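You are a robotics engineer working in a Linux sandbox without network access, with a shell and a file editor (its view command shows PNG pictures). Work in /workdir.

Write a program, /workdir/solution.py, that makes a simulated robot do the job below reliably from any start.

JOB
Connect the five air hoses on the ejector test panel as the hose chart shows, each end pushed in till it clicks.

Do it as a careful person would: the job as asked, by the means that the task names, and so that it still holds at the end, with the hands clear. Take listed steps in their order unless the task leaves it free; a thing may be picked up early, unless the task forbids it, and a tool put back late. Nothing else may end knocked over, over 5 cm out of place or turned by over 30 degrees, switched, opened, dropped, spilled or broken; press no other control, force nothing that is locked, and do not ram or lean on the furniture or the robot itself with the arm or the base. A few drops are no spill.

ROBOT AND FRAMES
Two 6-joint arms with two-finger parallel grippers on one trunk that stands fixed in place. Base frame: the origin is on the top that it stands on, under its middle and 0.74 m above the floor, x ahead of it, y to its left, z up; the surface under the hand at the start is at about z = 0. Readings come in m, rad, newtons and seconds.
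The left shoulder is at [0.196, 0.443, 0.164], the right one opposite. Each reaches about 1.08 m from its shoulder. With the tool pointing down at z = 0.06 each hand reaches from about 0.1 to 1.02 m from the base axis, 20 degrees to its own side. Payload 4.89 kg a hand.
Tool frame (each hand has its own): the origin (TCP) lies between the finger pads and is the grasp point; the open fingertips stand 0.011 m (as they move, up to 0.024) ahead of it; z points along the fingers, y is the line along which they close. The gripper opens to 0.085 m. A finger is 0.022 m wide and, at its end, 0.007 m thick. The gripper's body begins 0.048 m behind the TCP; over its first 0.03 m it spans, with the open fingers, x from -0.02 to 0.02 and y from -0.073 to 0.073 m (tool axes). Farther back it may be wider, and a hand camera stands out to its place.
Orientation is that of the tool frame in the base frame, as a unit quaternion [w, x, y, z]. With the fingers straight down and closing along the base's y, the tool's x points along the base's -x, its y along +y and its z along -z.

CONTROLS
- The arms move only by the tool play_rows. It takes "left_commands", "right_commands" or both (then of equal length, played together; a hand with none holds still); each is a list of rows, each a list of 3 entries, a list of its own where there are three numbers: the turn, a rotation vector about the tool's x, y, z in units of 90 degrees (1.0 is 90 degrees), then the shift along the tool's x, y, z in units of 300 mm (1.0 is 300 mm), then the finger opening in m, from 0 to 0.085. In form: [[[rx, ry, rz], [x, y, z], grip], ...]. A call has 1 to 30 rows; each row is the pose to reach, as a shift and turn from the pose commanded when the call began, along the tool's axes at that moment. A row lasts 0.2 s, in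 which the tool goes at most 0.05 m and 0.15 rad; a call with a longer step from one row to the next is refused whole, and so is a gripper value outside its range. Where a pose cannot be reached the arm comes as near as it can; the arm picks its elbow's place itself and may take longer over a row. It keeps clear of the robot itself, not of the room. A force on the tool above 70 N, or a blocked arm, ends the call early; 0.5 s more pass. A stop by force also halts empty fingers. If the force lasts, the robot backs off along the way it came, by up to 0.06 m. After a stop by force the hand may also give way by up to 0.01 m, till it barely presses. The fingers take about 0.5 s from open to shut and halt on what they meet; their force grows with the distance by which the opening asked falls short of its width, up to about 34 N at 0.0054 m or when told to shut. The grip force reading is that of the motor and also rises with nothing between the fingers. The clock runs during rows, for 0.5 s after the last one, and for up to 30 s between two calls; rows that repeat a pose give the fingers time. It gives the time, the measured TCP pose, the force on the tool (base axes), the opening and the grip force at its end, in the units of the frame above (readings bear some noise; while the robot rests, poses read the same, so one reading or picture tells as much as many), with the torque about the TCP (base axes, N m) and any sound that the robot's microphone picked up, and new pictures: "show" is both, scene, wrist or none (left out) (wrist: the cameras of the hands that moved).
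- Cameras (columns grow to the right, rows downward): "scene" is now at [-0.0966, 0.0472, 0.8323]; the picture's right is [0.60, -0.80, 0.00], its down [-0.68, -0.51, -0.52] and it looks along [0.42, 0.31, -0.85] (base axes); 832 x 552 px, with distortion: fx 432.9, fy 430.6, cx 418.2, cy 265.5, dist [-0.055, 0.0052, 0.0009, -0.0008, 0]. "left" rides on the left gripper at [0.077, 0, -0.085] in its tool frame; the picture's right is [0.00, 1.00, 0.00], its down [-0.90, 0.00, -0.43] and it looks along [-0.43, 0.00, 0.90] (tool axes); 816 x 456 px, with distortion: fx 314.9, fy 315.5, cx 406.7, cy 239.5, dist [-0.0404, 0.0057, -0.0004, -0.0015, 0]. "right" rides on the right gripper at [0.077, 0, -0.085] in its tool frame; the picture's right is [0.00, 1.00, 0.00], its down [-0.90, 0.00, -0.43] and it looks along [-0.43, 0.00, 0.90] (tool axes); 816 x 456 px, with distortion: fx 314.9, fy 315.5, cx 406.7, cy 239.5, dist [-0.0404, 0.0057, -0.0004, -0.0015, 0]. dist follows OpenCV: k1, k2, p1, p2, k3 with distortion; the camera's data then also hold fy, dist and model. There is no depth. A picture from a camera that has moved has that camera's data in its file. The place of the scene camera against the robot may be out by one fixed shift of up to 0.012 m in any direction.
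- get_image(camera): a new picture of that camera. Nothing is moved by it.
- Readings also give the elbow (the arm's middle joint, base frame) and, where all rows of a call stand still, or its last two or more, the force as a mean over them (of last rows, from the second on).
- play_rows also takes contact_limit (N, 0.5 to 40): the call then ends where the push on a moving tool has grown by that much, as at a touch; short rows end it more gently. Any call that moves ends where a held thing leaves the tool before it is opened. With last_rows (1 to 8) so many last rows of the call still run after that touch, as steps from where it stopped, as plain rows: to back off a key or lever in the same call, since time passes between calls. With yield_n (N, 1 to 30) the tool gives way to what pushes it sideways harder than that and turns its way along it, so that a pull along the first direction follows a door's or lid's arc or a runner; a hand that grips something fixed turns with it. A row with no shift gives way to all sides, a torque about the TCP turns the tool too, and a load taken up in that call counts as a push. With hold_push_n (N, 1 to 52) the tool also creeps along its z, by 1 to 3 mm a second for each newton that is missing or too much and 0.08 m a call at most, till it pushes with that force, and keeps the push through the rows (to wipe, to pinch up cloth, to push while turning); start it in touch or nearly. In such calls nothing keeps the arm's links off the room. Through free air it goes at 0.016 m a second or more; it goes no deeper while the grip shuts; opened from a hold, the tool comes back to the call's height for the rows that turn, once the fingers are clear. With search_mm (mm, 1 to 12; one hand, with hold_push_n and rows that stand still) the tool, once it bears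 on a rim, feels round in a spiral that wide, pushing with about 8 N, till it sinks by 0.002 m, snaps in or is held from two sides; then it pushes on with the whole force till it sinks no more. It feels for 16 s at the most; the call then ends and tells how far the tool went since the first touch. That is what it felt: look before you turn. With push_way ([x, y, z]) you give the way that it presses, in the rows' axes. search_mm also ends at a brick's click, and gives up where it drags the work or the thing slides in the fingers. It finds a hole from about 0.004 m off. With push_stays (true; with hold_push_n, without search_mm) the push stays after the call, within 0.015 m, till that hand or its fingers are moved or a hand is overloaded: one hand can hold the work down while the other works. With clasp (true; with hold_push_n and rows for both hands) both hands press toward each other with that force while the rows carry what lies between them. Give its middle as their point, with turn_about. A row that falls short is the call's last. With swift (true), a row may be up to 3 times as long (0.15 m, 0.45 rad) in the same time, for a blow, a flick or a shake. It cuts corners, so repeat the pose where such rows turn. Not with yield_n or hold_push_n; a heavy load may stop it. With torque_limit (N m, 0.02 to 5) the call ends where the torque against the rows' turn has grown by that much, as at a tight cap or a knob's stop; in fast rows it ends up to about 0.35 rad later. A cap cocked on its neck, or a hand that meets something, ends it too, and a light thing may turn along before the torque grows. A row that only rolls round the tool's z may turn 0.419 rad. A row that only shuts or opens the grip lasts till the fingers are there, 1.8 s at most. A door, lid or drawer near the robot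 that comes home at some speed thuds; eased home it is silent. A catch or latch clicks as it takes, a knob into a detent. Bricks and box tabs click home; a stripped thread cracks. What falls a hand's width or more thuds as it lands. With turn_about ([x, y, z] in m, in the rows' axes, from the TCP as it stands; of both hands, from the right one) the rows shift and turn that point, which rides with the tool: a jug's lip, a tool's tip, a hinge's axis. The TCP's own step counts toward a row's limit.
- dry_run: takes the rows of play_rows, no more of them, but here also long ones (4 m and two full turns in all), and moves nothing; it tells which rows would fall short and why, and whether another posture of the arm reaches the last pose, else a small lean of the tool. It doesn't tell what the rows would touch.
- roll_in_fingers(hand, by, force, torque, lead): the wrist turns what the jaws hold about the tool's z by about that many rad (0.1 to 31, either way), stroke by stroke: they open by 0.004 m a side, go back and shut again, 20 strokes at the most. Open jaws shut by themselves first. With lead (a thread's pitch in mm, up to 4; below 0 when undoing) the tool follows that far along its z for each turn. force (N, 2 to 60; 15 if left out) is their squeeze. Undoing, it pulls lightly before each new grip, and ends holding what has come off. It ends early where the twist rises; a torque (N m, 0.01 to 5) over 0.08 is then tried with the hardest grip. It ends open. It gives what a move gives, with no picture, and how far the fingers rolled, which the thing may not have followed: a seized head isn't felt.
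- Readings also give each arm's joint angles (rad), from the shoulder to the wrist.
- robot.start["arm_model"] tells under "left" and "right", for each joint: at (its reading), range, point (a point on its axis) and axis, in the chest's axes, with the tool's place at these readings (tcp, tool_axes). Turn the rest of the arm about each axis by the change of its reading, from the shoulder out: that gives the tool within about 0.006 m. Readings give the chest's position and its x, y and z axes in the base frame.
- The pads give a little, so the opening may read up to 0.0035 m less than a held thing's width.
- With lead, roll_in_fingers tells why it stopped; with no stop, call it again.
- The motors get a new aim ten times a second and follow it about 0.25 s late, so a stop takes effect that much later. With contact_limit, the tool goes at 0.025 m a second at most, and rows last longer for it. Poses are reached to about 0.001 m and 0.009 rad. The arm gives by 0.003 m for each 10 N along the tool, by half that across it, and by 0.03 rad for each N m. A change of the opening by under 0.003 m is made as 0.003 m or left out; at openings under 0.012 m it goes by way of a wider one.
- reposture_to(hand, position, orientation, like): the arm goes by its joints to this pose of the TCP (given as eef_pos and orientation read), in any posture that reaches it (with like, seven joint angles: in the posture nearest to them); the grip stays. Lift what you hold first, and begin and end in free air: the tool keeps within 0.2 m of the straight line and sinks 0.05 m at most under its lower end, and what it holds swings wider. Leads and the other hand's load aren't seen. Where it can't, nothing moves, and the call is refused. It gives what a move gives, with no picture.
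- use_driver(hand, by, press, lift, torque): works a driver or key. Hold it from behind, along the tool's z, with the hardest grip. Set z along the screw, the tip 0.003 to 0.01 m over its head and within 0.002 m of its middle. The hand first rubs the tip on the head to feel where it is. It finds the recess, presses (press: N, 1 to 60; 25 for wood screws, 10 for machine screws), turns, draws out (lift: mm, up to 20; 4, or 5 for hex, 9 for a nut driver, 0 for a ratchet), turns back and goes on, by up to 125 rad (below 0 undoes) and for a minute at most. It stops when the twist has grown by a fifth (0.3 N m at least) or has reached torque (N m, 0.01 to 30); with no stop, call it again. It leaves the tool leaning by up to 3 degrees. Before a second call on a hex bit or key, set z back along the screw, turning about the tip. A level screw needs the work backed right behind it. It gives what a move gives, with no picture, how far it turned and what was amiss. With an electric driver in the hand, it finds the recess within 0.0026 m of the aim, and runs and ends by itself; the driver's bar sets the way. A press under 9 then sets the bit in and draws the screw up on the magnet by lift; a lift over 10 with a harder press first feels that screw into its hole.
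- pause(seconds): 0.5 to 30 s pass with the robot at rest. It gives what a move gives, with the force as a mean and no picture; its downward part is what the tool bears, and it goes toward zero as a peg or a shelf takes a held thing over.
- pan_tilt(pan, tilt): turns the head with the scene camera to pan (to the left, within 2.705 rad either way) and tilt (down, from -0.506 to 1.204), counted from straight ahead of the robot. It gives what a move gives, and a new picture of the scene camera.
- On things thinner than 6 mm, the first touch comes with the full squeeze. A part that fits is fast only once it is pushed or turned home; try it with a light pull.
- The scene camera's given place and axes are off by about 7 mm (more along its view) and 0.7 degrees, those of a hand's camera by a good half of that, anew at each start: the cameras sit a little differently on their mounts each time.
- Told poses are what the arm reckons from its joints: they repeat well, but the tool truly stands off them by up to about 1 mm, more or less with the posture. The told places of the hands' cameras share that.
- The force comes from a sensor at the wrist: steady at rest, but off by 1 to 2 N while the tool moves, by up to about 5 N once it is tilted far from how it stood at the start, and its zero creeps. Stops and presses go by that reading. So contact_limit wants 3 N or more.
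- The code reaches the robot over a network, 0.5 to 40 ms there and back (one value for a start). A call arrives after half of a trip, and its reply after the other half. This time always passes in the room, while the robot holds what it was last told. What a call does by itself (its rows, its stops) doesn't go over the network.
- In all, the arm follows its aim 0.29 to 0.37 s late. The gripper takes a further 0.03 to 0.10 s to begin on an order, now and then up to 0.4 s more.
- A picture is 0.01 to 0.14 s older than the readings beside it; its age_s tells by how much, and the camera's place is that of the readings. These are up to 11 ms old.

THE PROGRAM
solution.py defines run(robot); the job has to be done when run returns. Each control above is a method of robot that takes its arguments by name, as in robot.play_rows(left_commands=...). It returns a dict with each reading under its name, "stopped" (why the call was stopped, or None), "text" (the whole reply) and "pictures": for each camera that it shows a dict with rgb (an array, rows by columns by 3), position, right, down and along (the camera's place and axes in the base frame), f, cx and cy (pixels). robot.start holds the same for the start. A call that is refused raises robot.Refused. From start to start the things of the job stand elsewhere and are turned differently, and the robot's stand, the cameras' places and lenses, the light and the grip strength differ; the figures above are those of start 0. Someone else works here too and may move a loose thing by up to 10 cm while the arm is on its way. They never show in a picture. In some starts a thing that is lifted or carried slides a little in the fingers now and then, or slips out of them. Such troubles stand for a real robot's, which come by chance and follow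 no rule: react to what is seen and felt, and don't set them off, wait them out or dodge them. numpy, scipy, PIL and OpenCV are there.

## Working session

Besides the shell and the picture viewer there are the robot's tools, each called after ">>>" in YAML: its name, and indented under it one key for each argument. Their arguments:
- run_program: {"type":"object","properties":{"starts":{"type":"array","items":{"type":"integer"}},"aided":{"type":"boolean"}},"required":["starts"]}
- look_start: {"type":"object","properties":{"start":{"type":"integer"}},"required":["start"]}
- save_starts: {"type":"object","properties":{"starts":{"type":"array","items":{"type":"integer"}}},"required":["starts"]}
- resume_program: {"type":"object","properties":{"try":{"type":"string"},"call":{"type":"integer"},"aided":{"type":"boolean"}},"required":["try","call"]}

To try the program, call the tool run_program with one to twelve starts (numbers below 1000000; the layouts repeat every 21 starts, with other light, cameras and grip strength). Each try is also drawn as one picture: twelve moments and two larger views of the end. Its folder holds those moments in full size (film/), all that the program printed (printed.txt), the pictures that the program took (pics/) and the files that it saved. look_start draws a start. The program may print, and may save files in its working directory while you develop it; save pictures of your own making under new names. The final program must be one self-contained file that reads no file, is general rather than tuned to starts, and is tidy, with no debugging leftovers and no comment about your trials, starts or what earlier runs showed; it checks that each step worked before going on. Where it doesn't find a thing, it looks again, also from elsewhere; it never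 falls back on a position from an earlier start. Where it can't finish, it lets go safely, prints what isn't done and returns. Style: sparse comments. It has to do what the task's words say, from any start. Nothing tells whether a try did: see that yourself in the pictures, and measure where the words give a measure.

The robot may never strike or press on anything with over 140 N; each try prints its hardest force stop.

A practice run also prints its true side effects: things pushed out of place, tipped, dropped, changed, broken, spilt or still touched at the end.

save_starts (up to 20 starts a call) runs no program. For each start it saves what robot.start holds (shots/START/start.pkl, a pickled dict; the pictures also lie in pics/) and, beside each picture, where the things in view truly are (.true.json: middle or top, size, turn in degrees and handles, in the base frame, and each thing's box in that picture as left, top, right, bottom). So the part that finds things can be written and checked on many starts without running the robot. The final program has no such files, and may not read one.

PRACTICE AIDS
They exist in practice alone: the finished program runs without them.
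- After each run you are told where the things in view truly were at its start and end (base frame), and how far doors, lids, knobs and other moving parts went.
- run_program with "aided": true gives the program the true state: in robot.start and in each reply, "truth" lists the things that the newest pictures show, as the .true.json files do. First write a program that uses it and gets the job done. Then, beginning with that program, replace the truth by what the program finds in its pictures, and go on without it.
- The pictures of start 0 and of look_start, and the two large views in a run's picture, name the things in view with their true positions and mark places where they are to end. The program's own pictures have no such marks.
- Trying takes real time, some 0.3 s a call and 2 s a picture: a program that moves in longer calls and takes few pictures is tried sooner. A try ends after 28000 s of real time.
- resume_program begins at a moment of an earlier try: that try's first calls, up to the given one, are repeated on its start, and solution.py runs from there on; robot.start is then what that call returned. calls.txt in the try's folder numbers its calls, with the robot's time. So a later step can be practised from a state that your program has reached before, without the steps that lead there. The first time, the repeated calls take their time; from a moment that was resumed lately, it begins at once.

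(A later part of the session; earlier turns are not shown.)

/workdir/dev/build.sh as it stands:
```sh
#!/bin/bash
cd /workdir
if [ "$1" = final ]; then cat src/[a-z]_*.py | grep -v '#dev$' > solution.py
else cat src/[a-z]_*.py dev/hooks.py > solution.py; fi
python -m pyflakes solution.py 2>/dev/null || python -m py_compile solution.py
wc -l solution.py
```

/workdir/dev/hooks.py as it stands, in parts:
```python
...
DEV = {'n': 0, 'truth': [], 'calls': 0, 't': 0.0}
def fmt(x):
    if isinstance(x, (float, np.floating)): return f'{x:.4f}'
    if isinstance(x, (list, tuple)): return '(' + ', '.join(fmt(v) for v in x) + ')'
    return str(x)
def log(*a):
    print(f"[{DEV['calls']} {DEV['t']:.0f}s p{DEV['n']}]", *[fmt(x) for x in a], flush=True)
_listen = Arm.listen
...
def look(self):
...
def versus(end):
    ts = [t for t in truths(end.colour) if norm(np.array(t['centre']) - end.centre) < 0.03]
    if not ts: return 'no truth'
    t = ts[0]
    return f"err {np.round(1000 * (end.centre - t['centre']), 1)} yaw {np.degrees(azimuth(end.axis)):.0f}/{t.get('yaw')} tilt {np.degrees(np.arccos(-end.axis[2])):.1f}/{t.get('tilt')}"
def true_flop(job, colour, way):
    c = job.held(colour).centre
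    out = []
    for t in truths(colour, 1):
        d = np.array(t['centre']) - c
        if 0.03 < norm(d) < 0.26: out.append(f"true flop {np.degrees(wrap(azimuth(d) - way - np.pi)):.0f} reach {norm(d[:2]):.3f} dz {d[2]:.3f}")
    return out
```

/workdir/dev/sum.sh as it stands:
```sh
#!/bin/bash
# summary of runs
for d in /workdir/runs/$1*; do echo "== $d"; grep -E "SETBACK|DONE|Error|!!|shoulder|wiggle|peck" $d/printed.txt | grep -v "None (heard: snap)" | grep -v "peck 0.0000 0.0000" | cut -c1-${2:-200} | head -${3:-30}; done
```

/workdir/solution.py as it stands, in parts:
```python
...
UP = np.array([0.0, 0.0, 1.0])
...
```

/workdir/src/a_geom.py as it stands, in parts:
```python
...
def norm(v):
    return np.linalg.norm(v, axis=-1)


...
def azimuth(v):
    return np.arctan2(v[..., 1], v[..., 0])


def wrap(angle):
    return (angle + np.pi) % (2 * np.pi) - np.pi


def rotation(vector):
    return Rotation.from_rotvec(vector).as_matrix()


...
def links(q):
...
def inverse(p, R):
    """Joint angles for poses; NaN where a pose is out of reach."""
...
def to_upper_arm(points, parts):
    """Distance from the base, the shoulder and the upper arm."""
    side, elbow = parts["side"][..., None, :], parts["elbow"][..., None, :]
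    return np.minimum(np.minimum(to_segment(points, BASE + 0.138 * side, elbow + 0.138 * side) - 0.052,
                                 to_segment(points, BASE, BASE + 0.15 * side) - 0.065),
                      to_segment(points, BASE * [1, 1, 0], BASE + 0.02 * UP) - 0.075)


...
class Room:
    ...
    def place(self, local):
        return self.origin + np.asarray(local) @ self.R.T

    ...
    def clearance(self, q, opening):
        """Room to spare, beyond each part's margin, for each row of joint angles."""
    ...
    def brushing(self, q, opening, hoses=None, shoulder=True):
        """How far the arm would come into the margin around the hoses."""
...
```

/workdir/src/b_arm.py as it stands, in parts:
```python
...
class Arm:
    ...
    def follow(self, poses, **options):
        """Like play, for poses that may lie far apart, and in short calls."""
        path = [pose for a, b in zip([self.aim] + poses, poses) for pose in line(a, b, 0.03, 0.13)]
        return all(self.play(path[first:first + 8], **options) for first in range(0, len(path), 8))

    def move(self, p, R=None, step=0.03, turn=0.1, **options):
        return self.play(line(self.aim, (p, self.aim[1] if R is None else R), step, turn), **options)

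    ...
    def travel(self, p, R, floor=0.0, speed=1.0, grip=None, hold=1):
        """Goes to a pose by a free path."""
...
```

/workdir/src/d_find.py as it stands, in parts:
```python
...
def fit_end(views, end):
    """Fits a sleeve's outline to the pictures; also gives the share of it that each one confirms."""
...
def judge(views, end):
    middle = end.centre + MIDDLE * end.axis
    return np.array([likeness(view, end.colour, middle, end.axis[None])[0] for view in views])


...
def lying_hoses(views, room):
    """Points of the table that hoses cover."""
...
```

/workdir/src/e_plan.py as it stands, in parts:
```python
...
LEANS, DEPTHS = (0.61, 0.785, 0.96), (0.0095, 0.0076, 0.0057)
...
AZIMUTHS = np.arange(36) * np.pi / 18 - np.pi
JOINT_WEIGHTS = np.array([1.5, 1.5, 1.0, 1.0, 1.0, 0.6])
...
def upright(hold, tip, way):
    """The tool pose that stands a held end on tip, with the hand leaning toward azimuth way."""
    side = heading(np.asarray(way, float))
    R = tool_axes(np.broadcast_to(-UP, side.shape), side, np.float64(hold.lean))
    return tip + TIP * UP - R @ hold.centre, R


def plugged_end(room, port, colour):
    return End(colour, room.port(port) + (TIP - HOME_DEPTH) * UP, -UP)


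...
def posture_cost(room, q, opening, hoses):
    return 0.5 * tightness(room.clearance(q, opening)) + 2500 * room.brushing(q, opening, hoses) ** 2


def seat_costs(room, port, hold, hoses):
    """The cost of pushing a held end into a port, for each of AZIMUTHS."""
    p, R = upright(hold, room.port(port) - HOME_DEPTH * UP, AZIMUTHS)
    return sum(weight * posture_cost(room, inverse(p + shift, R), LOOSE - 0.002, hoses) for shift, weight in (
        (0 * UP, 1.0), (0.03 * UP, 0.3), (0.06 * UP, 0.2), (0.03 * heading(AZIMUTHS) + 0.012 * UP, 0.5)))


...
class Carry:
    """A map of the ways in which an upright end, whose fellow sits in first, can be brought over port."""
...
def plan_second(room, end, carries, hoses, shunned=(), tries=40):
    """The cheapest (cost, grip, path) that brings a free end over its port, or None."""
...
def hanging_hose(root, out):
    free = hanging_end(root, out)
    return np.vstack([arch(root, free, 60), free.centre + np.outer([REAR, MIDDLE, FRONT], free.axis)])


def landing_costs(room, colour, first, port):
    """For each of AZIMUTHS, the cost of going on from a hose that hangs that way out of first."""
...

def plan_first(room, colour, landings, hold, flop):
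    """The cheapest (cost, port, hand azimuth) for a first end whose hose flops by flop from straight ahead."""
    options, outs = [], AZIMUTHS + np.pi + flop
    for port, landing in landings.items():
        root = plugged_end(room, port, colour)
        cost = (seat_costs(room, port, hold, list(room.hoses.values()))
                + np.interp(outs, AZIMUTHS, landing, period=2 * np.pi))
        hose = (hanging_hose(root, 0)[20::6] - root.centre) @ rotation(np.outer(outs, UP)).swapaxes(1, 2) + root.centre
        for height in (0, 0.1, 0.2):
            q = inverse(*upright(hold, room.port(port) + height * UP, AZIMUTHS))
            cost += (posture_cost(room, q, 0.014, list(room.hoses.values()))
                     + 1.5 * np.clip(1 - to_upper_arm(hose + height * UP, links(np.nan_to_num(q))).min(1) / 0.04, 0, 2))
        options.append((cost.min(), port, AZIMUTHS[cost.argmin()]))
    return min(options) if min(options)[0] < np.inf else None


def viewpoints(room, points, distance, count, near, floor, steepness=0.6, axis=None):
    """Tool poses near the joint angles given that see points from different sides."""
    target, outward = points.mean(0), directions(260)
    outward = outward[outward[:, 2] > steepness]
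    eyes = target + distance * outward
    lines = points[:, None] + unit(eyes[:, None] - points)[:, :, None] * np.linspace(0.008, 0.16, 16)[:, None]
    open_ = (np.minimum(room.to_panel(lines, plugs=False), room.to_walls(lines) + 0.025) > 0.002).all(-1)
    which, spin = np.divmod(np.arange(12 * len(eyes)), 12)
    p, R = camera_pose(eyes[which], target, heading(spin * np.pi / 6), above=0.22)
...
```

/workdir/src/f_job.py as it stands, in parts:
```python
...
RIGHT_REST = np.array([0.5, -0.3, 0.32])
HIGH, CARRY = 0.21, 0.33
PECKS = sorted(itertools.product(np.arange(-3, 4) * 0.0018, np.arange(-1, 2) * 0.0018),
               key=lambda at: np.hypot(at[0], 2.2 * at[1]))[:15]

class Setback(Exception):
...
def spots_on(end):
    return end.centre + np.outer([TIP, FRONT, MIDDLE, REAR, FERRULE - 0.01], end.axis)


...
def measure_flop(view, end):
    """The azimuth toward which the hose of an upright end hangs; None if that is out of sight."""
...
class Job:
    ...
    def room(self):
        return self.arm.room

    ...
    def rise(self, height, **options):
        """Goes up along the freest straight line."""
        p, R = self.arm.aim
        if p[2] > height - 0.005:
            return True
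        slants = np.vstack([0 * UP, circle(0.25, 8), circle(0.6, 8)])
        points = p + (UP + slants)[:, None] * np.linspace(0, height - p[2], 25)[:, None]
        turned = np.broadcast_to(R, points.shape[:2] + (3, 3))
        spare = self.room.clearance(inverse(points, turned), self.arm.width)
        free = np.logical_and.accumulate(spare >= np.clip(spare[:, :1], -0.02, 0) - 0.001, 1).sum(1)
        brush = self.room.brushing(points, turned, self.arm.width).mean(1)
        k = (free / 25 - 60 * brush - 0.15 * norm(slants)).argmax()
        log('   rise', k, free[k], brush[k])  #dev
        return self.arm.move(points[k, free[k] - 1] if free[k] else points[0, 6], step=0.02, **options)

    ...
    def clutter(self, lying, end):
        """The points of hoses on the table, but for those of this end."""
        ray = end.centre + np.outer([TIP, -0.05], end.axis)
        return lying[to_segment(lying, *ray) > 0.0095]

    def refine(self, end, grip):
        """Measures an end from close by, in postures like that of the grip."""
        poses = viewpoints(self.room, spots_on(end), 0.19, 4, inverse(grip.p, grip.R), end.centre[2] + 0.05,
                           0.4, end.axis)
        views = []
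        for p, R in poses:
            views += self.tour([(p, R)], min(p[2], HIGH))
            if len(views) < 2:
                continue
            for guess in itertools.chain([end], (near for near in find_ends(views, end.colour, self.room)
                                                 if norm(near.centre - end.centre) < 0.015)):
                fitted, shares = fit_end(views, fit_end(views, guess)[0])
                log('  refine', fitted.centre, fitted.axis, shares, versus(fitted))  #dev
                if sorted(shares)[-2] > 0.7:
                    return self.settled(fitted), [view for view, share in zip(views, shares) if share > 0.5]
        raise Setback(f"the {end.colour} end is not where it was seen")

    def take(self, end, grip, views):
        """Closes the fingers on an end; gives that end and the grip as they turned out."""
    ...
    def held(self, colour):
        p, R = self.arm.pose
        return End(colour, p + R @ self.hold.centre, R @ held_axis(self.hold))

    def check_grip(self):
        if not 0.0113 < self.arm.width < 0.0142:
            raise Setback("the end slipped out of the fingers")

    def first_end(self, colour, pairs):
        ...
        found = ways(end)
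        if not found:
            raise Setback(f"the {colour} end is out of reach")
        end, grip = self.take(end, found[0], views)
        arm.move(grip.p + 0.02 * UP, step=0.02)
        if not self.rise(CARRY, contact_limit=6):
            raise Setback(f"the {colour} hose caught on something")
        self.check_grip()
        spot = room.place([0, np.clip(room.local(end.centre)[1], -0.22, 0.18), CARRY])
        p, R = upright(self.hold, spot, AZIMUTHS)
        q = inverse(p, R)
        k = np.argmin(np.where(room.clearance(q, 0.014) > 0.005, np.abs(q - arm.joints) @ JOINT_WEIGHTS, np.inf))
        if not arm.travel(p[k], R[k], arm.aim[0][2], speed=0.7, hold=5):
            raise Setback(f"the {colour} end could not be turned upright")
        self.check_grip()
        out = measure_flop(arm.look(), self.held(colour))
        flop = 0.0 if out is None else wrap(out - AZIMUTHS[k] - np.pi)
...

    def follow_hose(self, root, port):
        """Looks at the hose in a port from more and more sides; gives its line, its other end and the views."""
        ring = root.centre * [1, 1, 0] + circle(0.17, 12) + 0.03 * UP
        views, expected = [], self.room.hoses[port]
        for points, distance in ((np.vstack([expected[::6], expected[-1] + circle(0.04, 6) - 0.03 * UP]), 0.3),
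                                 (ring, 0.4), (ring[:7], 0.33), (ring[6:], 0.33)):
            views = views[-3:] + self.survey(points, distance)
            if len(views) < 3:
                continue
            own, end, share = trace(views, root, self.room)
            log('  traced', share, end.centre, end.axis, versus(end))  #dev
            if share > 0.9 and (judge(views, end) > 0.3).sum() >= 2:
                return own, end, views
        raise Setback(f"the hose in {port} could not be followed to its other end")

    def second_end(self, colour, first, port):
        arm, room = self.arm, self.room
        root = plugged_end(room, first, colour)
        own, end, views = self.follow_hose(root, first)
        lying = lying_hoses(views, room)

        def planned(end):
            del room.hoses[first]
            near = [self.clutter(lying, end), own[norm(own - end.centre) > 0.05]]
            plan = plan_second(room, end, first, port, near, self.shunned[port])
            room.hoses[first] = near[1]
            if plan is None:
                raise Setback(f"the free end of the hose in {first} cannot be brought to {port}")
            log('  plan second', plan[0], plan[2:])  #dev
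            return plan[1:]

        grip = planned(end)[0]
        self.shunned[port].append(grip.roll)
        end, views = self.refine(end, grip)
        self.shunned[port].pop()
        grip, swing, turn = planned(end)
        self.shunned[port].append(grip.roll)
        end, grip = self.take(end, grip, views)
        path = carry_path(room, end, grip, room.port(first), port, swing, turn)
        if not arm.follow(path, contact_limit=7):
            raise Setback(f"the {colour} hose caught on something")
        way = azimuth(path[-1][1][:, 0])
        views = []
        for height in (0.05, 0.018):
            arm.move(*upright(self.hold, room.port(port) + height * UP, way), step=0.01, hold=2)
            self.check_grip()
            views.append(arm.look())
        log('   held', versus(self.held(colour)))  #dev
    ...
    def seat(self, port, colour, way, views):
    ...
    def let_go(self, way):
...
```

View /workdir/start0/pics/000_scene.png

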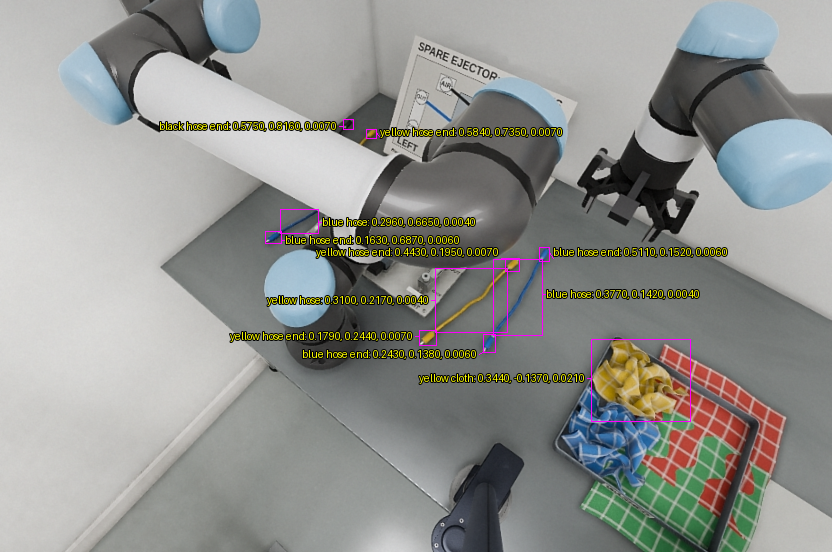

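```bash
cd /workdir && python - <<'EOF'
import re
p='src/e_plan.py'; s=open(p).read()
old=s[s.index('def plan_first('):s.index('def viewpoints(')]
new='''def first_costs(room, colour, landings, hold, flop):
    """The cost of each (port, index in AZIMUTHS) for a first end whose hose flops by flop from straight ahead."""
    costs, outs, hoses = {}, AZIMUTHS + np.pi + flop, list(room.hoses.values())
    for port, landing in landings.items():
        root = plugged_end(room, port, colour)
        cost = seat_costs(room, port, hold, hoses) + np.interp(outs, AZIMUTHS, landing, period=2 * np.pi)
        hose = (hanging_hose(root, 0)[20::6] - root.centre) @ rotation(np.outer(outs, UP)).swapaxes(1, 2) + root.centre
        for height in (0, 0.1, 0.2):
            q = inverse(*upright(hold, room.port(port) + height * UP, AZIMUTHS))
            cost += posture_cost(room, q, 0.014, hoses) + 1.5 * np.clip(
                1 - to_upper_arm(hose + height * UP, links(np.nan_to_num(q))).min(1) / 0.04, 0, 2)
        costs.update({(port, k): cost[k] for k in np.flatnonzero(np.isfinite(cost))})
    return costs


'''
s=s.replace(old,new); open(p,'w').write(s)

p='src/f_job.py'; s=open(p).read()
s=s.replace('''HIGH, CARRY = 0.21, 0.33
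''','''HIGH, CARRY = 0.21, 0.33
TURNING_PLACE = (0.1, -0.08, CARRY)
''')
s=s.replace('''        turned = np.broadcast_to(R, points.shape[:2] + (3, 3))
        spare = self.room.clearance(inverse(points, turned), self.arm.width)
''','''        q = inverse(points, np.broadcast_to(R, points.shape[:2] + (3, 3)))
        spare = self.room.clearance(q, self.arm.width)
''')
s=s.replace("self.room.brushing(points, turned, self.arm.width).mean(1)","self.room.brushing(q, self.arm.width).mean(1)")
s=s.replace('''    def refine(self, end, grip):
        """Measures an end from close by, in postures like that of the grip."""
        poses = viewpoints(self.room, spots_on(end), 0.19, 4, inverse(grip.p, grip.R), end.centre[2] + 0.05,
                           0.4, end.axis)
''','''    def refine(self, end, grip=None):
        """Measures an end from close by, in postures like that of the grip."""
        near = inverse(grip.p, grip.R) if grip else self.arm.joints
        poses = viewpoints(self.room, spots_on(end), 0.19, 4, near, end.centre[2] + 0.05, 0.4, end.axis)
''')
a=s.index("        spot = room.place([0, np.clip"); b=s.index("    def follow_hose(")
s=s[:a]+'''        landings = {a: landing_costs(room, colour, a, b) for pair in pairs for a, b in (pair, pair[::-1])}
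        port, way, out = self.present(colour, landings)
        views = []
        for height in (0.1, 0.018):
            arm.move(*upright(self.hold, room.port(port) + height * UP, way), step=0.015, hold=2)
            self.check_grip()
            views.append(arm.look())
        log('   held', versus(self.held(colour)), true_flop(self, colour, way))  #dev
        self.seat(port, colour, way, views)
        room.hoses[port] = hanging_hose(plugged_end(room, port, colour), out)
        self.let_go(way)

    def carry_high(self, tip, way=None):
        """Brings the held end upright over tip; with no way given, by the least motion."""
        arm = self.arm
        if way is None:
            q = inverse(*upright(self.hold, tip, AZIMUTHS))
            free = self.room.clearance(q, 0.014) > 0.005
            way = AZIMUTHS[np.where(free, np.abs(q - arm.joints) @ JOINT_WEIGHTS, np.inf).argmin()]
        arrived = arm.travel(*upright(self.hold, tip, way), CARRY - 0.04, speed=0.7, hold=4)
        self.check_grip()
        return way if arrived else None

    def present(self, colour, landings):
        """Holds a first end over the port, and in the way, from which its hose falls best."""
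        spot, flop, choice = self.room.place(TURNING_PLACE), 0.0, None
        way = self.carry_high(spot)
        for tries_left in (3, 2, 1, 0):
            if way is None:
                break
            out = measure_flop(self.arm.look(), self.held(colour))
            flop = flop if out is None else wrap(out - way - np.pi)
            costs = first_costs(self.room, colour, landings, self.hold, flop)
            if not costs:
                break
            best = min(costs, key=costs.get)
            log('  flop', out, np.degrees(flop), true_flop(self, colour, way), versus(self.held(colour)), 'now', choice, costs.get(choice), 'best', best, costs[best])  #dev
            if choice and (costs[choice] < costs[best] + 0.6 or not tries_left):
                return choice[0], way, way + np.pi + flop
            if choice:
                self.carry_high(spot)
            choice = best
            self.carry_high(spot, AZIMUTHS[choice[1]])
            way = self.carry_high(self.room.port(choice[0]) * [1, 1, 0] + (CARRY - 0.04) * UP, AZIMUTHS[choice[1]])
        raise Setback(f"no port for the {colour} hose can be reached")

'''+s[b:]
a=s.index("        own, end, views = self.follow_hose(root, first)"); b=s.index("        if not arm.follow(path, contact_limit=7):")
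s=s[:a]+'''        own, end, views = self.follow_hose(root, first)
        room.hoses[first] = own
        lying = lying_hoses(views, room)
        carries = {lean: Carry(room, first, port, lean) for lean in LEANS}

        def planned(end):
            hoses = [self.clutter(lying, end), own[norm(own - end.centre) > 0.05], *carries[LEANS[0]].hoses]
            plan = plan_second(room, end, carries, hoses, self.shunned[port])
            log('  plan second', plan and plan[0], 'out', np.degrees(azimuth(end.centre - root.centre)), norm((end.centre - root.centre)[:2]))  #dev
            return plan or (None, None, None)

        end, views = self.refine(end, planned(end)[1])
        _, grip, path = planned(end)
        if grip is None:
            raise Setback(f"the free end of the hose in {first} cannot be brought to {port}")
        self.shunned[port].append(grip.roll)
        self.take(end, grip, views)
'''+s[b:]
s=s.replace('''            if share > 0.9 and (judge(views, end) > 0.3).sum() >= 2:
                return own, end, views
''','''            if share > 0.9 and (judge(views, end) > 0.3).sum() >= 2:
                fitted, shares = fit_end(views, fit_end(views, end)[0])
                log('  fitted', shares, versus(fitted))  #dev
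                return own, fitted if sorted(shares)[-2] > 0.65 else end, views
''')
open(p,'w').write(s)

p='dev/hooks.py'; s=open(p).read()
s=s.replace('''    print(f"[{DEV['calls']} {DEV['t']:.0f}s p{DEV['n']}]", *[fmt(x) for x in a], flush=True)''','''    with open('log.txt', 'a') as f: print(f"[{DEV['calls']} {DEV['t']:.0f}s p{DEV['n']}]", *[fmt(x) for x in a], file=f)''')
open(p,'w').write(s)
EOF
sed -i 's#printed.txt#log.txt#' dev/sum.sh; dev/build.sh
```

```text
1525 solution.py
```

>>> run_program:
  starts: [0,1,2,3]
  aided: true

```text
start 0: the program ran to its end; ended at 926 s after 535 calls; force stops 0; side effects: none; picture: runs/016_start0/film.png
truly, at the start (base frame, m): black hose middle [0.442, 0.795, 0.004]; black hose end middle [0.309, 0.78, 0.007], turned -82.0 degrees; black hose end middle [0.575, 0.816, 0.007], turned -82.0 degrees; blue hose middle [0.296, 0.665, 0.004]; blue hose end middle [0.163, 0.687, 0.006], turned -98.0 degrees; blue hose end middle [0.429, 0.649, 0.006], turned -98.0 degrees; yellow hose middle [0.45, 0.725, 0.004]; yellow hose end middle [0.316, 0.721, 0.007], turned -87.0 degrees; yellow hose end middle [0.584, 0.735, 0.007], turned -87.0 degrees; blue hose middle [0.377, 0.142, 0.004]; blue hose end middle [0.243, 0.138, 0.006], turned -87.0 degrees; blue hose end middle [0.511, 0.152, 0.006], turned -87.0 degrees; yellow hose middle [0.31, 0.217, 0.004]; yellow hose end middle [0.179, 0.244, 0.007], turned -100.0 degrees; yellow hose end middle [0.443, 0.195, 0.007], turned -100.0 degrees; yellow cloth middle [0.344, -0.137, 0.021], its own corners [[0.382, -0.096, 0.055], [0.292, -0.062, 0.03], [0.294, -0.196, 0.005], [0.382, -0.23, 0.014]], 29% lying open
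truly, at the end (base frame, m): black hose middle [0.378, 0.492, 0.144]; black hose end middle [0.393, 0.538, 0.074], turned 150.0 degrees; black hose end middle [0.37, 0.453, 0.069], turned -118.0 degrees; blue hose middle [0.336, 0.369, 0.136]; blue hose end middle [0.344, 0.318, 0.063], turned 175.0 degrees; blue hose end middle [0.321, 0.428, 0.069], turned -7.0 degrees; yellow hose middle [0.275, 0.372, 0.138]; yellow hose end middle [0.274, 0.318, 0.064], turned 155.0 degrees; yellow hose end middle [0.271, 0.428, 0.069], turned 30.0 degrees; blue hose middle [0.333, 0.534, 0.137]; blue hose end middle [0.32, 0.476, 0.07], turned 40.0 degrees; blue hose end middle [0.345, 0.588, 0.063], turned -62.0 degrees; yellow hose middle [0.271, 0.53, 0.137]; yellow hose end middle [0.27, 0.476, 0.07], turned 73.0 degrees; yellow hose end middle [0.275, 0.587, 0.063], turned -32.0 degrees; hose chart middle [0.642, 0.452, 0.133], turned -90.0 degrees
yellow hose clicked into 1B
the yellow end is not where it was seen
yellow hose clicked into LEFT BACK
yellow hose clicked into RIGHT BACK
yellow hose clicked into 2B
blue hose clicked into 1A
blue hose clicked into LEFT OUT
blue hose clicked into RIGHT OUT
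blue hose clicked into 2A
black hose clicked into AIR
black hose clicked into P

start 1: the program ran to its end; ended at 1008 s after 566 calls; force stops 0; side effects: none; picture: runs/016_start1/film.png
truly, at the start (base frame, m): black hose middle [0.263, 0.656, 0.005]; black hose end middle [0.151, 0.582, 0.007], turned 123.0 degrees; black hose end middle [0.379, 0.723, 0.008], turned 120.0 degrees; blue hose middle [0.267, 0.654, 0.007]; blue hose end middle [0.158, 0.731, 0.006], turned -126.0 degrees; blue hose end middle [0.386, 0.59, 0.006], turned -117.0 degrees; yellow hose middle [0.343, 0.68, 0.009]; yellow hose end middle [0.214, 0.716, 0.007], turned -110.0 degrees; yellow hose end middle [0.475, 0.655, 0.006], turned -101.0 degrees; blue hose middle [0.499, 0.121, 0.004]; blue hose end middle [0.365, 0.121, 0.006], turned -89.0 degrees; blue hose end middle [0.633, 0.129, 0.006], turned -88.0 degrees; yellow hose middle [0.29, 0.132, 0.004]; yellow hose end middle [0.165, 0.18, 0.007], turned -109.0 degrees; yellow hose end middle [0.417, 0.089, 0.007], turned -109.0 degrees; yellow cloth middle [0.344, -0.187, 0.021], its own corners [[0.382, -0.146, 0.055], [0.292, -0.112, 0.03], [0.294, -0.246, 0.005], [0.382, -0.28, 0.014]], 29% lying open
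truly, at the end (base frame, m): black hose middle [0.378, 0.442, 0.143]; black hose end middle [0.37, 0.402, 0.069], turned 171.0 degrees; black hose end middle [0.393, 0.488, 0.074], turned -120.0 degrees; blue hose middle [0.32, 0.331, 0.133]; blue hose end middle [0.344, 0.269, 0.064], turned 101.0 degrees; blue hose end middle [0.32, 0.379, 0.07], turned -6.0 degrees; yellow hose middle [0.275, 0.322, 0.137]; yellow hose end middle [0.271, 0.379, 0.069], turned 126.0 degrees; yellow hose end middle [0.274, 0.268, 0.063], turned 53.0 degrees; blue hose middle [0.326, 0.482, 0.137]; blue hose end middle [0.319, 0.426, 0.07], turned 52.0 degrees; blue hose end middle [0.344, 0.538, 0.064], turned -69.0 degrees; yellow hose middle [0.27, 0.481, 0.136]; yellow hose end middle [0.27, 0.426, 0.069], turned 78.0 degrees; yellow hose end middle [0.275, 0.538, 0.063], turned -53.0 degrees; hose chart middle [0.642, 0.402, 0.133], turned -90.0 degrees
yellow hose clicked into 1B
the yellow end is not where it was seen
yellow hose clicked into LEFT BACK
yellow hose clicked into RIGHT BACK
yellow hose clicked into 2B
blue hose clicked into 1A
blue hose clicked into LEFT OUT
blue hose clicked into RIGHT OUT
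blue hose clicked into 2A
black hose clicked into AIR
black hose clicked into P

start 2: the program ran to its end; ended at 907 s after 517 calls; force stops 0; side effects: none; picture: runs/016_start2/film.png
truly, at the start (base frame, m): black hose middle [0.301, 0.689, 0.007]; black hose end middle [0.203, 0.598, 0.007], turned -41.0 degrees; black hose end middle [0.395, 0.786, 0.007], turned -51.0 degrees; blue hose middle [0.444, 0.633, 0.004]; blue hose end middle [0.311, 0.61, 0.006], turned -79.0 degrees; blue hose end middle [0.575, 0.662, 0.006], turned -79.0 degrees; yellow hose middle [0.342, 0.694, 0.004]; yellow hose end middle [0.21, 0.721, 0.007], turned -100.0 degrees; yellow hose end middle [0.474, 0.675, 0.007], turned -99.0 degrees; blue hose middle [0.406, 0.098, 0.004]; blue hose end middle [0.277, 0.136, 0.006], turned -105.0 degrees; blue hose end middle [0.536, 0.067, 0.006], turned -105.0 degrees; yellow hose middle [0.276, 0.198, 0.004]; yellow hose end middle [0.142, 0.199, 0.007], turned -89.0 degrees; yellow hose end middle [0.41, 0.202, 0.007], turned -89.0 degrees; yellow cloth middle [0.344, -0.187, 0.021], its own corners [[0.382, -0.146, 0.055], [0.292, -0.112, 0.03], [0.294, -0.246, 0.005], [0.382, -0.28, 0.014]], 29% lying open
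truly, at the end (base frame, m): black hose middle [0.385, 0.446, 0.144]; black hose end middle [0.393, 0.488, 0.074], turned -60.0 degrees; black hose end middle [0.37, 0.402, 0.07], turned 128.0 degrees; blue hose middle [0.335, 0.321, 0.137]; blue hose end middle [0.344, 0.268, 0.063], turned 163.0 degrees; blue hose end middle [0.32, 0.378, 0.07], turned 60.0 degrees; yellow hose middle [0.264, 0.331, 0.134]; yellow hose end middle [0.271, 0.379, 0.07], turned 118.0 degrees; yellow hose end middle [0.274, 0.268, 0.063], turned -15.0 degrees; blue hose middle [0.334, 0.483, 0.137]; blue hose end middle [0.32, 0.426, 0.069], turned 12.0 degrees; blue hose end middle [0.345, 0.537, 0.064], turned -99.0 degrees; yellow hose middle [0.274, 0.482, 0.137]; yellow hose end middle [0.27, 0.426, 0.07], turned 39.0 degrees; yellow hose end middle [0.275, 0.537, 0.063], turned -29.0 degrees; hose chart middle [0.642, 0.402, 0.133], turned -90.0 degrees
yellow hose clicked into 1B
yellow hose clicked into LEFT BACK
yellow hose clicked into RIGHT BACK
yellow hose clicked into 2B
blue hose clicked into 1A
blue hose clicked into LEFT OUT
blue hose clicked into RIGHT OUT
blue hose clicked into 2A
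black hose clicked into AIR
black hose clicked into P

start 3: the program ran to its end; ended at 959 s after 545 calls; force stops 0; side effects: none; picture: runs/016_start3/film.png
truly, at the start (base frame, m): black hose middle [0.262, 0.686, 0.005]; black hose end middle [0.13, 0.66, 0.006], turned -79.0 degrees; black hose end middle [0.393, 0.714, 0.007], turned -81.0 degrees; blue hose middle [0.361, 0.635, 0.004]; blue hose end middle [0.227, 0.633, 0.006], turned -88.0 degrees; blue hose end middle [0.495, 0.643, 0.006], turned -88.0 degrees; yellow hose middle [0.362, 0.707, 0.004]; yellow hose end middle [0.229, 0.728, 0.006], turned -100.0 degrees; yellow hose end middle [0.495, 0.7, 0.006], turned -92.0 degrees; blue hose middle [0.285, 0.148, 0.004]; blue hose end middle [0.155, 0.18, 0.006], turned -104.0 degrees; blue hose end middle [0.418, 0.129, 0.006], turned -98.0 degrees; yellow hose middle [0.338, 0.161, 0.007]; yellow hose end middle [0.204, 0.151, 0.007], turned 90.0 degrees; yellow hose end middle [0.472, 0.166, 0.007], turned 93.0 degrees; yellow cloth middle [0.344, -0.187, 0.021], its own corners [[0.382, -0.146, 0.055], [0.292, -0.112, 0.03], [0.294, -0.246, 0.005], [0.382, -0.28, 0.014]], 29% lying open
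truly, at the end (base frame, m): black hose middle [0.386, 0.445, 0.144]; black hose end middle [0.393, 0.488, 0.073], turned -66.0 degrees; black hose end middle [0.37, 0.402, 0.07], turned 114.0 degrees; blue hose middle [0.335, 0.321, 0.137]; blue hose end middle [0.344, 0.268, 0.063], turned 165.0 degrees; blue hose end middle [0.321, 0.378, 0.069], turned 19.0 degrees; yellow hose middle [0.28, 0.318, 0.135]; yellow hose end middle [0.271, 0.378, 0.069], turned -150.0 degrees; yellow hose end middle [0.274, 0.268, 0.063], turned -17.0 degrees; blue hose middle [0.333, 0.483, 0.137]; blue hose end middle [0.32, 0.426, 0.069], turned 32.0 degrees; blue hose end middle [0.345, 0.537, 0.064], turned -66.0 degrees; yellow hose middle [0.275, 0.484, 0.137]; yellow hose end middle [0.275, 0.537, 0.063], turned -92.0 degrees; yellow hose end middle [0.27, 0.426, 0.069], turned 111.0 degrees; hose chart middle [0.642, 0.402, 0.133], turned -90.0 degrees
yellow hose clicked into 1B
the yellow end is not where it was seen
yellow hose clicked into LEFT BACK
yellow hose clicked into RIGHT BACK
yellow hose clicked into 2B
blue hose clicked into 1A
blue hose clicked into LEFT OUT
blue hose clicked into RIGHT OUT
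blue hose clicked into 2A
black hose clicked into AIR
black hose clicked into P
```

```bash
cd /workdir; dev/sum.sh 016; for k in 0 1 3; do grep -B12 -A12 SETBACK runs/016_start$k/log.txt | grep -v push | cut -c1-220; echo; done
```

```text
== /workdir/runs/016_start0
[75 145s p23] SETBACK the yellow end is not where it was seen
[534 926s p133] DONE 10 setbacks 1
== /workdir/runs/016_start1
[76 142s p23] SETBACK the yellow end is not where it was seen
[565 1008s p141] DONE 10 setbacks 1
== /workdir/runs/016_start2
[237 432s p61]       !! stopped in row 8 (left hand): the force on the tool changed by as much as was asked; the commanded pose now lies on the row's line, as far along as the tool got (stopped in row
[516 907s p127] DONE 10 setbacks 0
== /workdir/runs/016_start3
[76 150s p23] SETBACK the yellow end is not where it was seen
[203 383s p56]       !! stopped in row 8 (left hand): the force on the tool changed by as much as was asked; the commanded pose now lies on the row's line, as far along as the tool got (stopped in row
[544 959s p134] DONE 10 setbacks 1
[56 110s p16]       !! None (heard: snap) [0.2896 0.4728 0.0854]
[59 113s p16]    rise 0 25 0.0000
[60 115s p16] STEP yellow 1B LEFT BACK True
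[66 123s p19]   traced 1.0000 [0.175  0.6216 0.0143] [-0.2438  0.5112 -0.8241] err [ 1.   2.6 -1.7] yaw 115/-4.0 tilt 34.5/31
[66 123s p19]   fitted (0.9808, 0.7027, 0.9615) err [ 1.6 -0.2  0.6] yaw 123/-4.0 tilt 30.5/31
[66 123s p19]   plan second 0.5304 out 123.5976 0.1707
[71 137s p21]   refine [0.1749 0.6185 0.0143] [-0.2597  0.3942 -0.8815] (1.0000, 0.0000) err [-14.1 -14.5  -1.7] yaw 123/-14.0 tilt 28.2/33
[73 140s p22]   refine [0.1749 0.6185 0.0143] [-0.2597  0.3942 -0.8815] (1.0000, 0.0000, 0.0000) err [-15.1 -14.5  -1.7] yaw 123/-15.0 tilt 28.2/32
[75 145s p23]   refine [0.1746 0.62   0.017 ] [-0.2491  0.3631 -0.8978] (1.0000, 0.0000, 0.0000, 0.0185) err [-15.4 -13.    1. ] yaw 124/-15.0 tilt 26.1/31
[75 145s p23] SETBACK the yellow end is not where it was seen
[75 145s p23]    rise 0 25 0.0000
[77 149s p23] STEP yellow 1B LEFT BACK True
[83 157s p26]   traced 1.0000 [0.1907 0.6351 0.0148] [-0.1909  0.5336 -0.8239] err [ 0.7  2.1 -1.2] yaw 110/-15.0 tilt 34.5/32
[83 157s p26]   fitted (0.9231, 0.5789, 1.0000) err [ 0.6  0.2 -0. ] yaw 113/-15.0 tilt 30.0/32
[83 157s p26]   plan second 0.5681 out 116.8999 0.1756
[87 164s p28]   refine [0.1901 0.6345 0.016 ] [-0.1988  0.4584 -0.8663] (0.8727, 0.8889) err [0.1 0.5 0. ] yaw 113/-17.0 tilt 30.0/32
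[87 164s p28]   plan second 0.5503 out 116.8432 0.1770
[87 164s p28]   grip 0.0705 [0.1892 0.6366 0.0387] lean 0.6100 depth 0.0095 skew 0.0000 roll [-0.343   0.7955  0.4996] back [-0.343   0.7955  0.4996]
[89 168s p29]   standoff [0.1908 0.6343 0.0154] [-0.188   0.4537 -0.8711] (0.4815, 0.9259, 0.9455) err [ 0.8  0.3 -0.6] yaw 113/-15.0 tilt 29.4/32
[94 175s p29]   closed 0.0128 33.8000 [ 0.36  0.66 -0.09] [ 0.      0.     -0.0001]
[94 175s p29]   hold ([0.0002 0.     0.0228], 0.6138)
[95 175s p30]    held err [-0.9  0.1 -0.7] yaw 113/-14.0 tilt 29.4/32

[58 111s p16]       !! None (heard: snap) [0.2857 0.4231 0.0859]
[61 115s p16]    rise 0 25 0.0000
[62 117s p16] STEP yellow 1B LEFT BACK True
[68 126s p19]   traced 1.0000 [0.1994 0.5866 0.0114] [-0.1651  0.4894 -0.8563] err [-0.6  3.6 -4.6] yaw 109/-30.0 tilt 31.1/31
[68 126s p19]   fitted (0.5500, 0.8286, 0.9048) err [ 0.5 -0.3  2. ] yaw 116/-30.0 tilt 28.7/31
[68 126s p19]   plan second 0.6286 out 113.8209 0.1706
[72 134s p21]   refine [0.2005 0.5827 0.018 ] [-0.2127  0.4307 -0.8771] (0.0000, 0.0000) err [ 0.5 -0.3  2. ] yaw 116/-30.0 tilt 28.7/31
[74 136s p22]   refine [0.2002 0.5841 0.0183] [-0.1385  0.286  -0.9482] (0.0000, 0.0000, 0.0577) err [-28.8  -5.9   3.3] yaw 116/-43.0 tilt 18.5/40
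[76 142s p23]   refine [0.2002 0.5841 0.0183] [-0.1385  0.286  -0.9482] (0.0000, 0.0000, 0.0577, 0.0000) err [-28.8  -5.9   3.3] yaw 116/-43.0 tilt 18.5/40
[76 142s p23] SETBACK the yellow end is not where it was seen
[76 142s p23]    rise 1 25 0.0000
[78 145s p23] STEP yellow 1B LEFT BACK True
[84 154s p26]   traced 1.0000 [0.2326 0.6    0.0145] [-0.0183  0.5984 -0.801 ] err [ 0.6  3.  -1.5] yaw 92/-49.0 tilt 36.8/32
[84 154s p26]   fitted (1.0000, 0.7059, 0.8269) err [-0.3 -0.4  1. ] yaw 100/-49.0 tilt 32.8/32
[84 154s p26]   plan second 0.5093 out 102.4798 0.1741
[89 167s p28]   refine [0.231  0.5972 0.0153] [-0.0984  0.5269 -0.8442] (0.9434, 1.0000) err [-1.   0.2 -0.7] yaw 101/-49.0 tilt 32.4/32
[89 167s p28]   plan second 0.5663 out 102.6773 0.1748
[89 167s p28]   grip 0.1599 [0.2308 0.5985 0.038 ] lean 0.6100 depth 0.0095 skew 0.0000 roll [-0.1531  0.8302  0.536 ] back [-0.1531  0.8302  0.536 ]
[91 169s p29]   standoff [0.2309 0.5971 0.0151] [-0.0922  0.5354 -0.8396] (1.0000, 1.0000, 0.9273) err [-1.1  0.1 -0.9] yaw 100/-49.0 tilt 32.9/32
[94 174s p29]   closed 0.0127 38.6000 [-0.1  -0.57 -0.58] [0.     0.0001 0.    ]
[94 174s p29]   hold ([-0.0001  0.      0.0232], 0.6116)
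[95 174s p30]    held err [-0.2  0.1 -0.9] yaw 100/-49.0 tilt 32.9/33

[58 119s p16]       !! None (heard: snap) [0.285  0.4183 0.0862]
[61 123s p16]    rise 0 25 0.0000
[62 125s p16] STEP yellow 1B LEFT BACK True
[68 133s p19]   traced 1.0000 [0.2327 0.6005 0.0148] [-0.1023  0.5285 -0.8428] err [ 0.7  3.5 -1.2] yaw 101/-88.0 tilt 32.6/31
[68 133s p19]   fitted (0.9500, 0.9808, 0.7778) err [-0.4  1.  -0. ] yaw 102/-88.0 tilt 30.9/31
[68 133s p19]   plan second 0.4608 out 102.5494 0.1748
[72 142s p21]   refine [0.2311 0.5992 0.0175] [-0.0656  0.3757 -0.9244] (1.0000, 0.0370) err [-15.9  -3.8   1.5] yaw 100/-97.0 tilt 22.4/33
[74 145s p22]   refine [0.2311 0.5992 0.0175] [-0.0656  0.3757 -0.9244] (1.0000, 0.0370, 0.0000) err [-17.9  -2.8   1.5] yaw 100/-99.0 tilt 22.4/32
[76 150s p23]   refine [0.2313 0.5984 0.0162] [-0.0652  0.3619 -0.9299] (0.9808, 0.0185, 0.0000, 0.0588) err [-13.7  -1.6   0.2] yaw 100/-95.0 tilt 21.6/32
[76 150s p23] SETBACK the yellow end is not where it was seen
[76 150s p23]    rise 0 25 0.0000
[78 154s p23] STEP yellow 1B LEFT BACK True
[84 165s p26]   traced 1.0000 [0.2442 0.6031 0.015 ] [-0.0767  0.5267 -0.8466] err [-0.8  2.1 -1. ] yaw 98/-96.0 tilt 32.2/31
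[84 165s p26]   fitted (1.0000, 1.0000, 1.0000) err [-0.7  0.8 -0.4] yaw 96/-96.0 tilt 31.0/31
[84 165s p26]   plan second 0.3751 out 98.2502 0.1762
[88 171s p28]   refine [0.244 0.602 0.015] [-0.0665  0.5029 -0.8618] (0.9444, 0.9630) err [-1.  1. -1.] yaw 98/-96.0 tilt 30.5/31
[88 171s p28]   plan second 0.3777 out 98.3320 0.1766
[88 171s p28]   grip 0.0239 [0.2438 0.6041 0.0377] lean 0.6100 depth 0.0095 skew 0.0000 roll [-0.1111  0.8546  0.5072] back [-0.1111  0.8546  0.5072]
[90 174s p29]   standoff [0.2443 0.6023 0.0154] [-0.0548  0.5184 -0.8534] (0.7170, 0.9444, 0.9091) err [-0.7  1.3 -0.6] yaw 96/-96.0 tilt 31.4/31
[94 180s p29]   closed 0.0128 35.9000 [0.03 0.57 0.12] [0. 0. 0.]
[94 180s p29]   hold ([-0.0002  0.      0.023 ], 0.6086)
[95 180s p30]    held err [ 0.1  1.3 -0.6] yaw 96/-97.0 tilt 31.4/33
```

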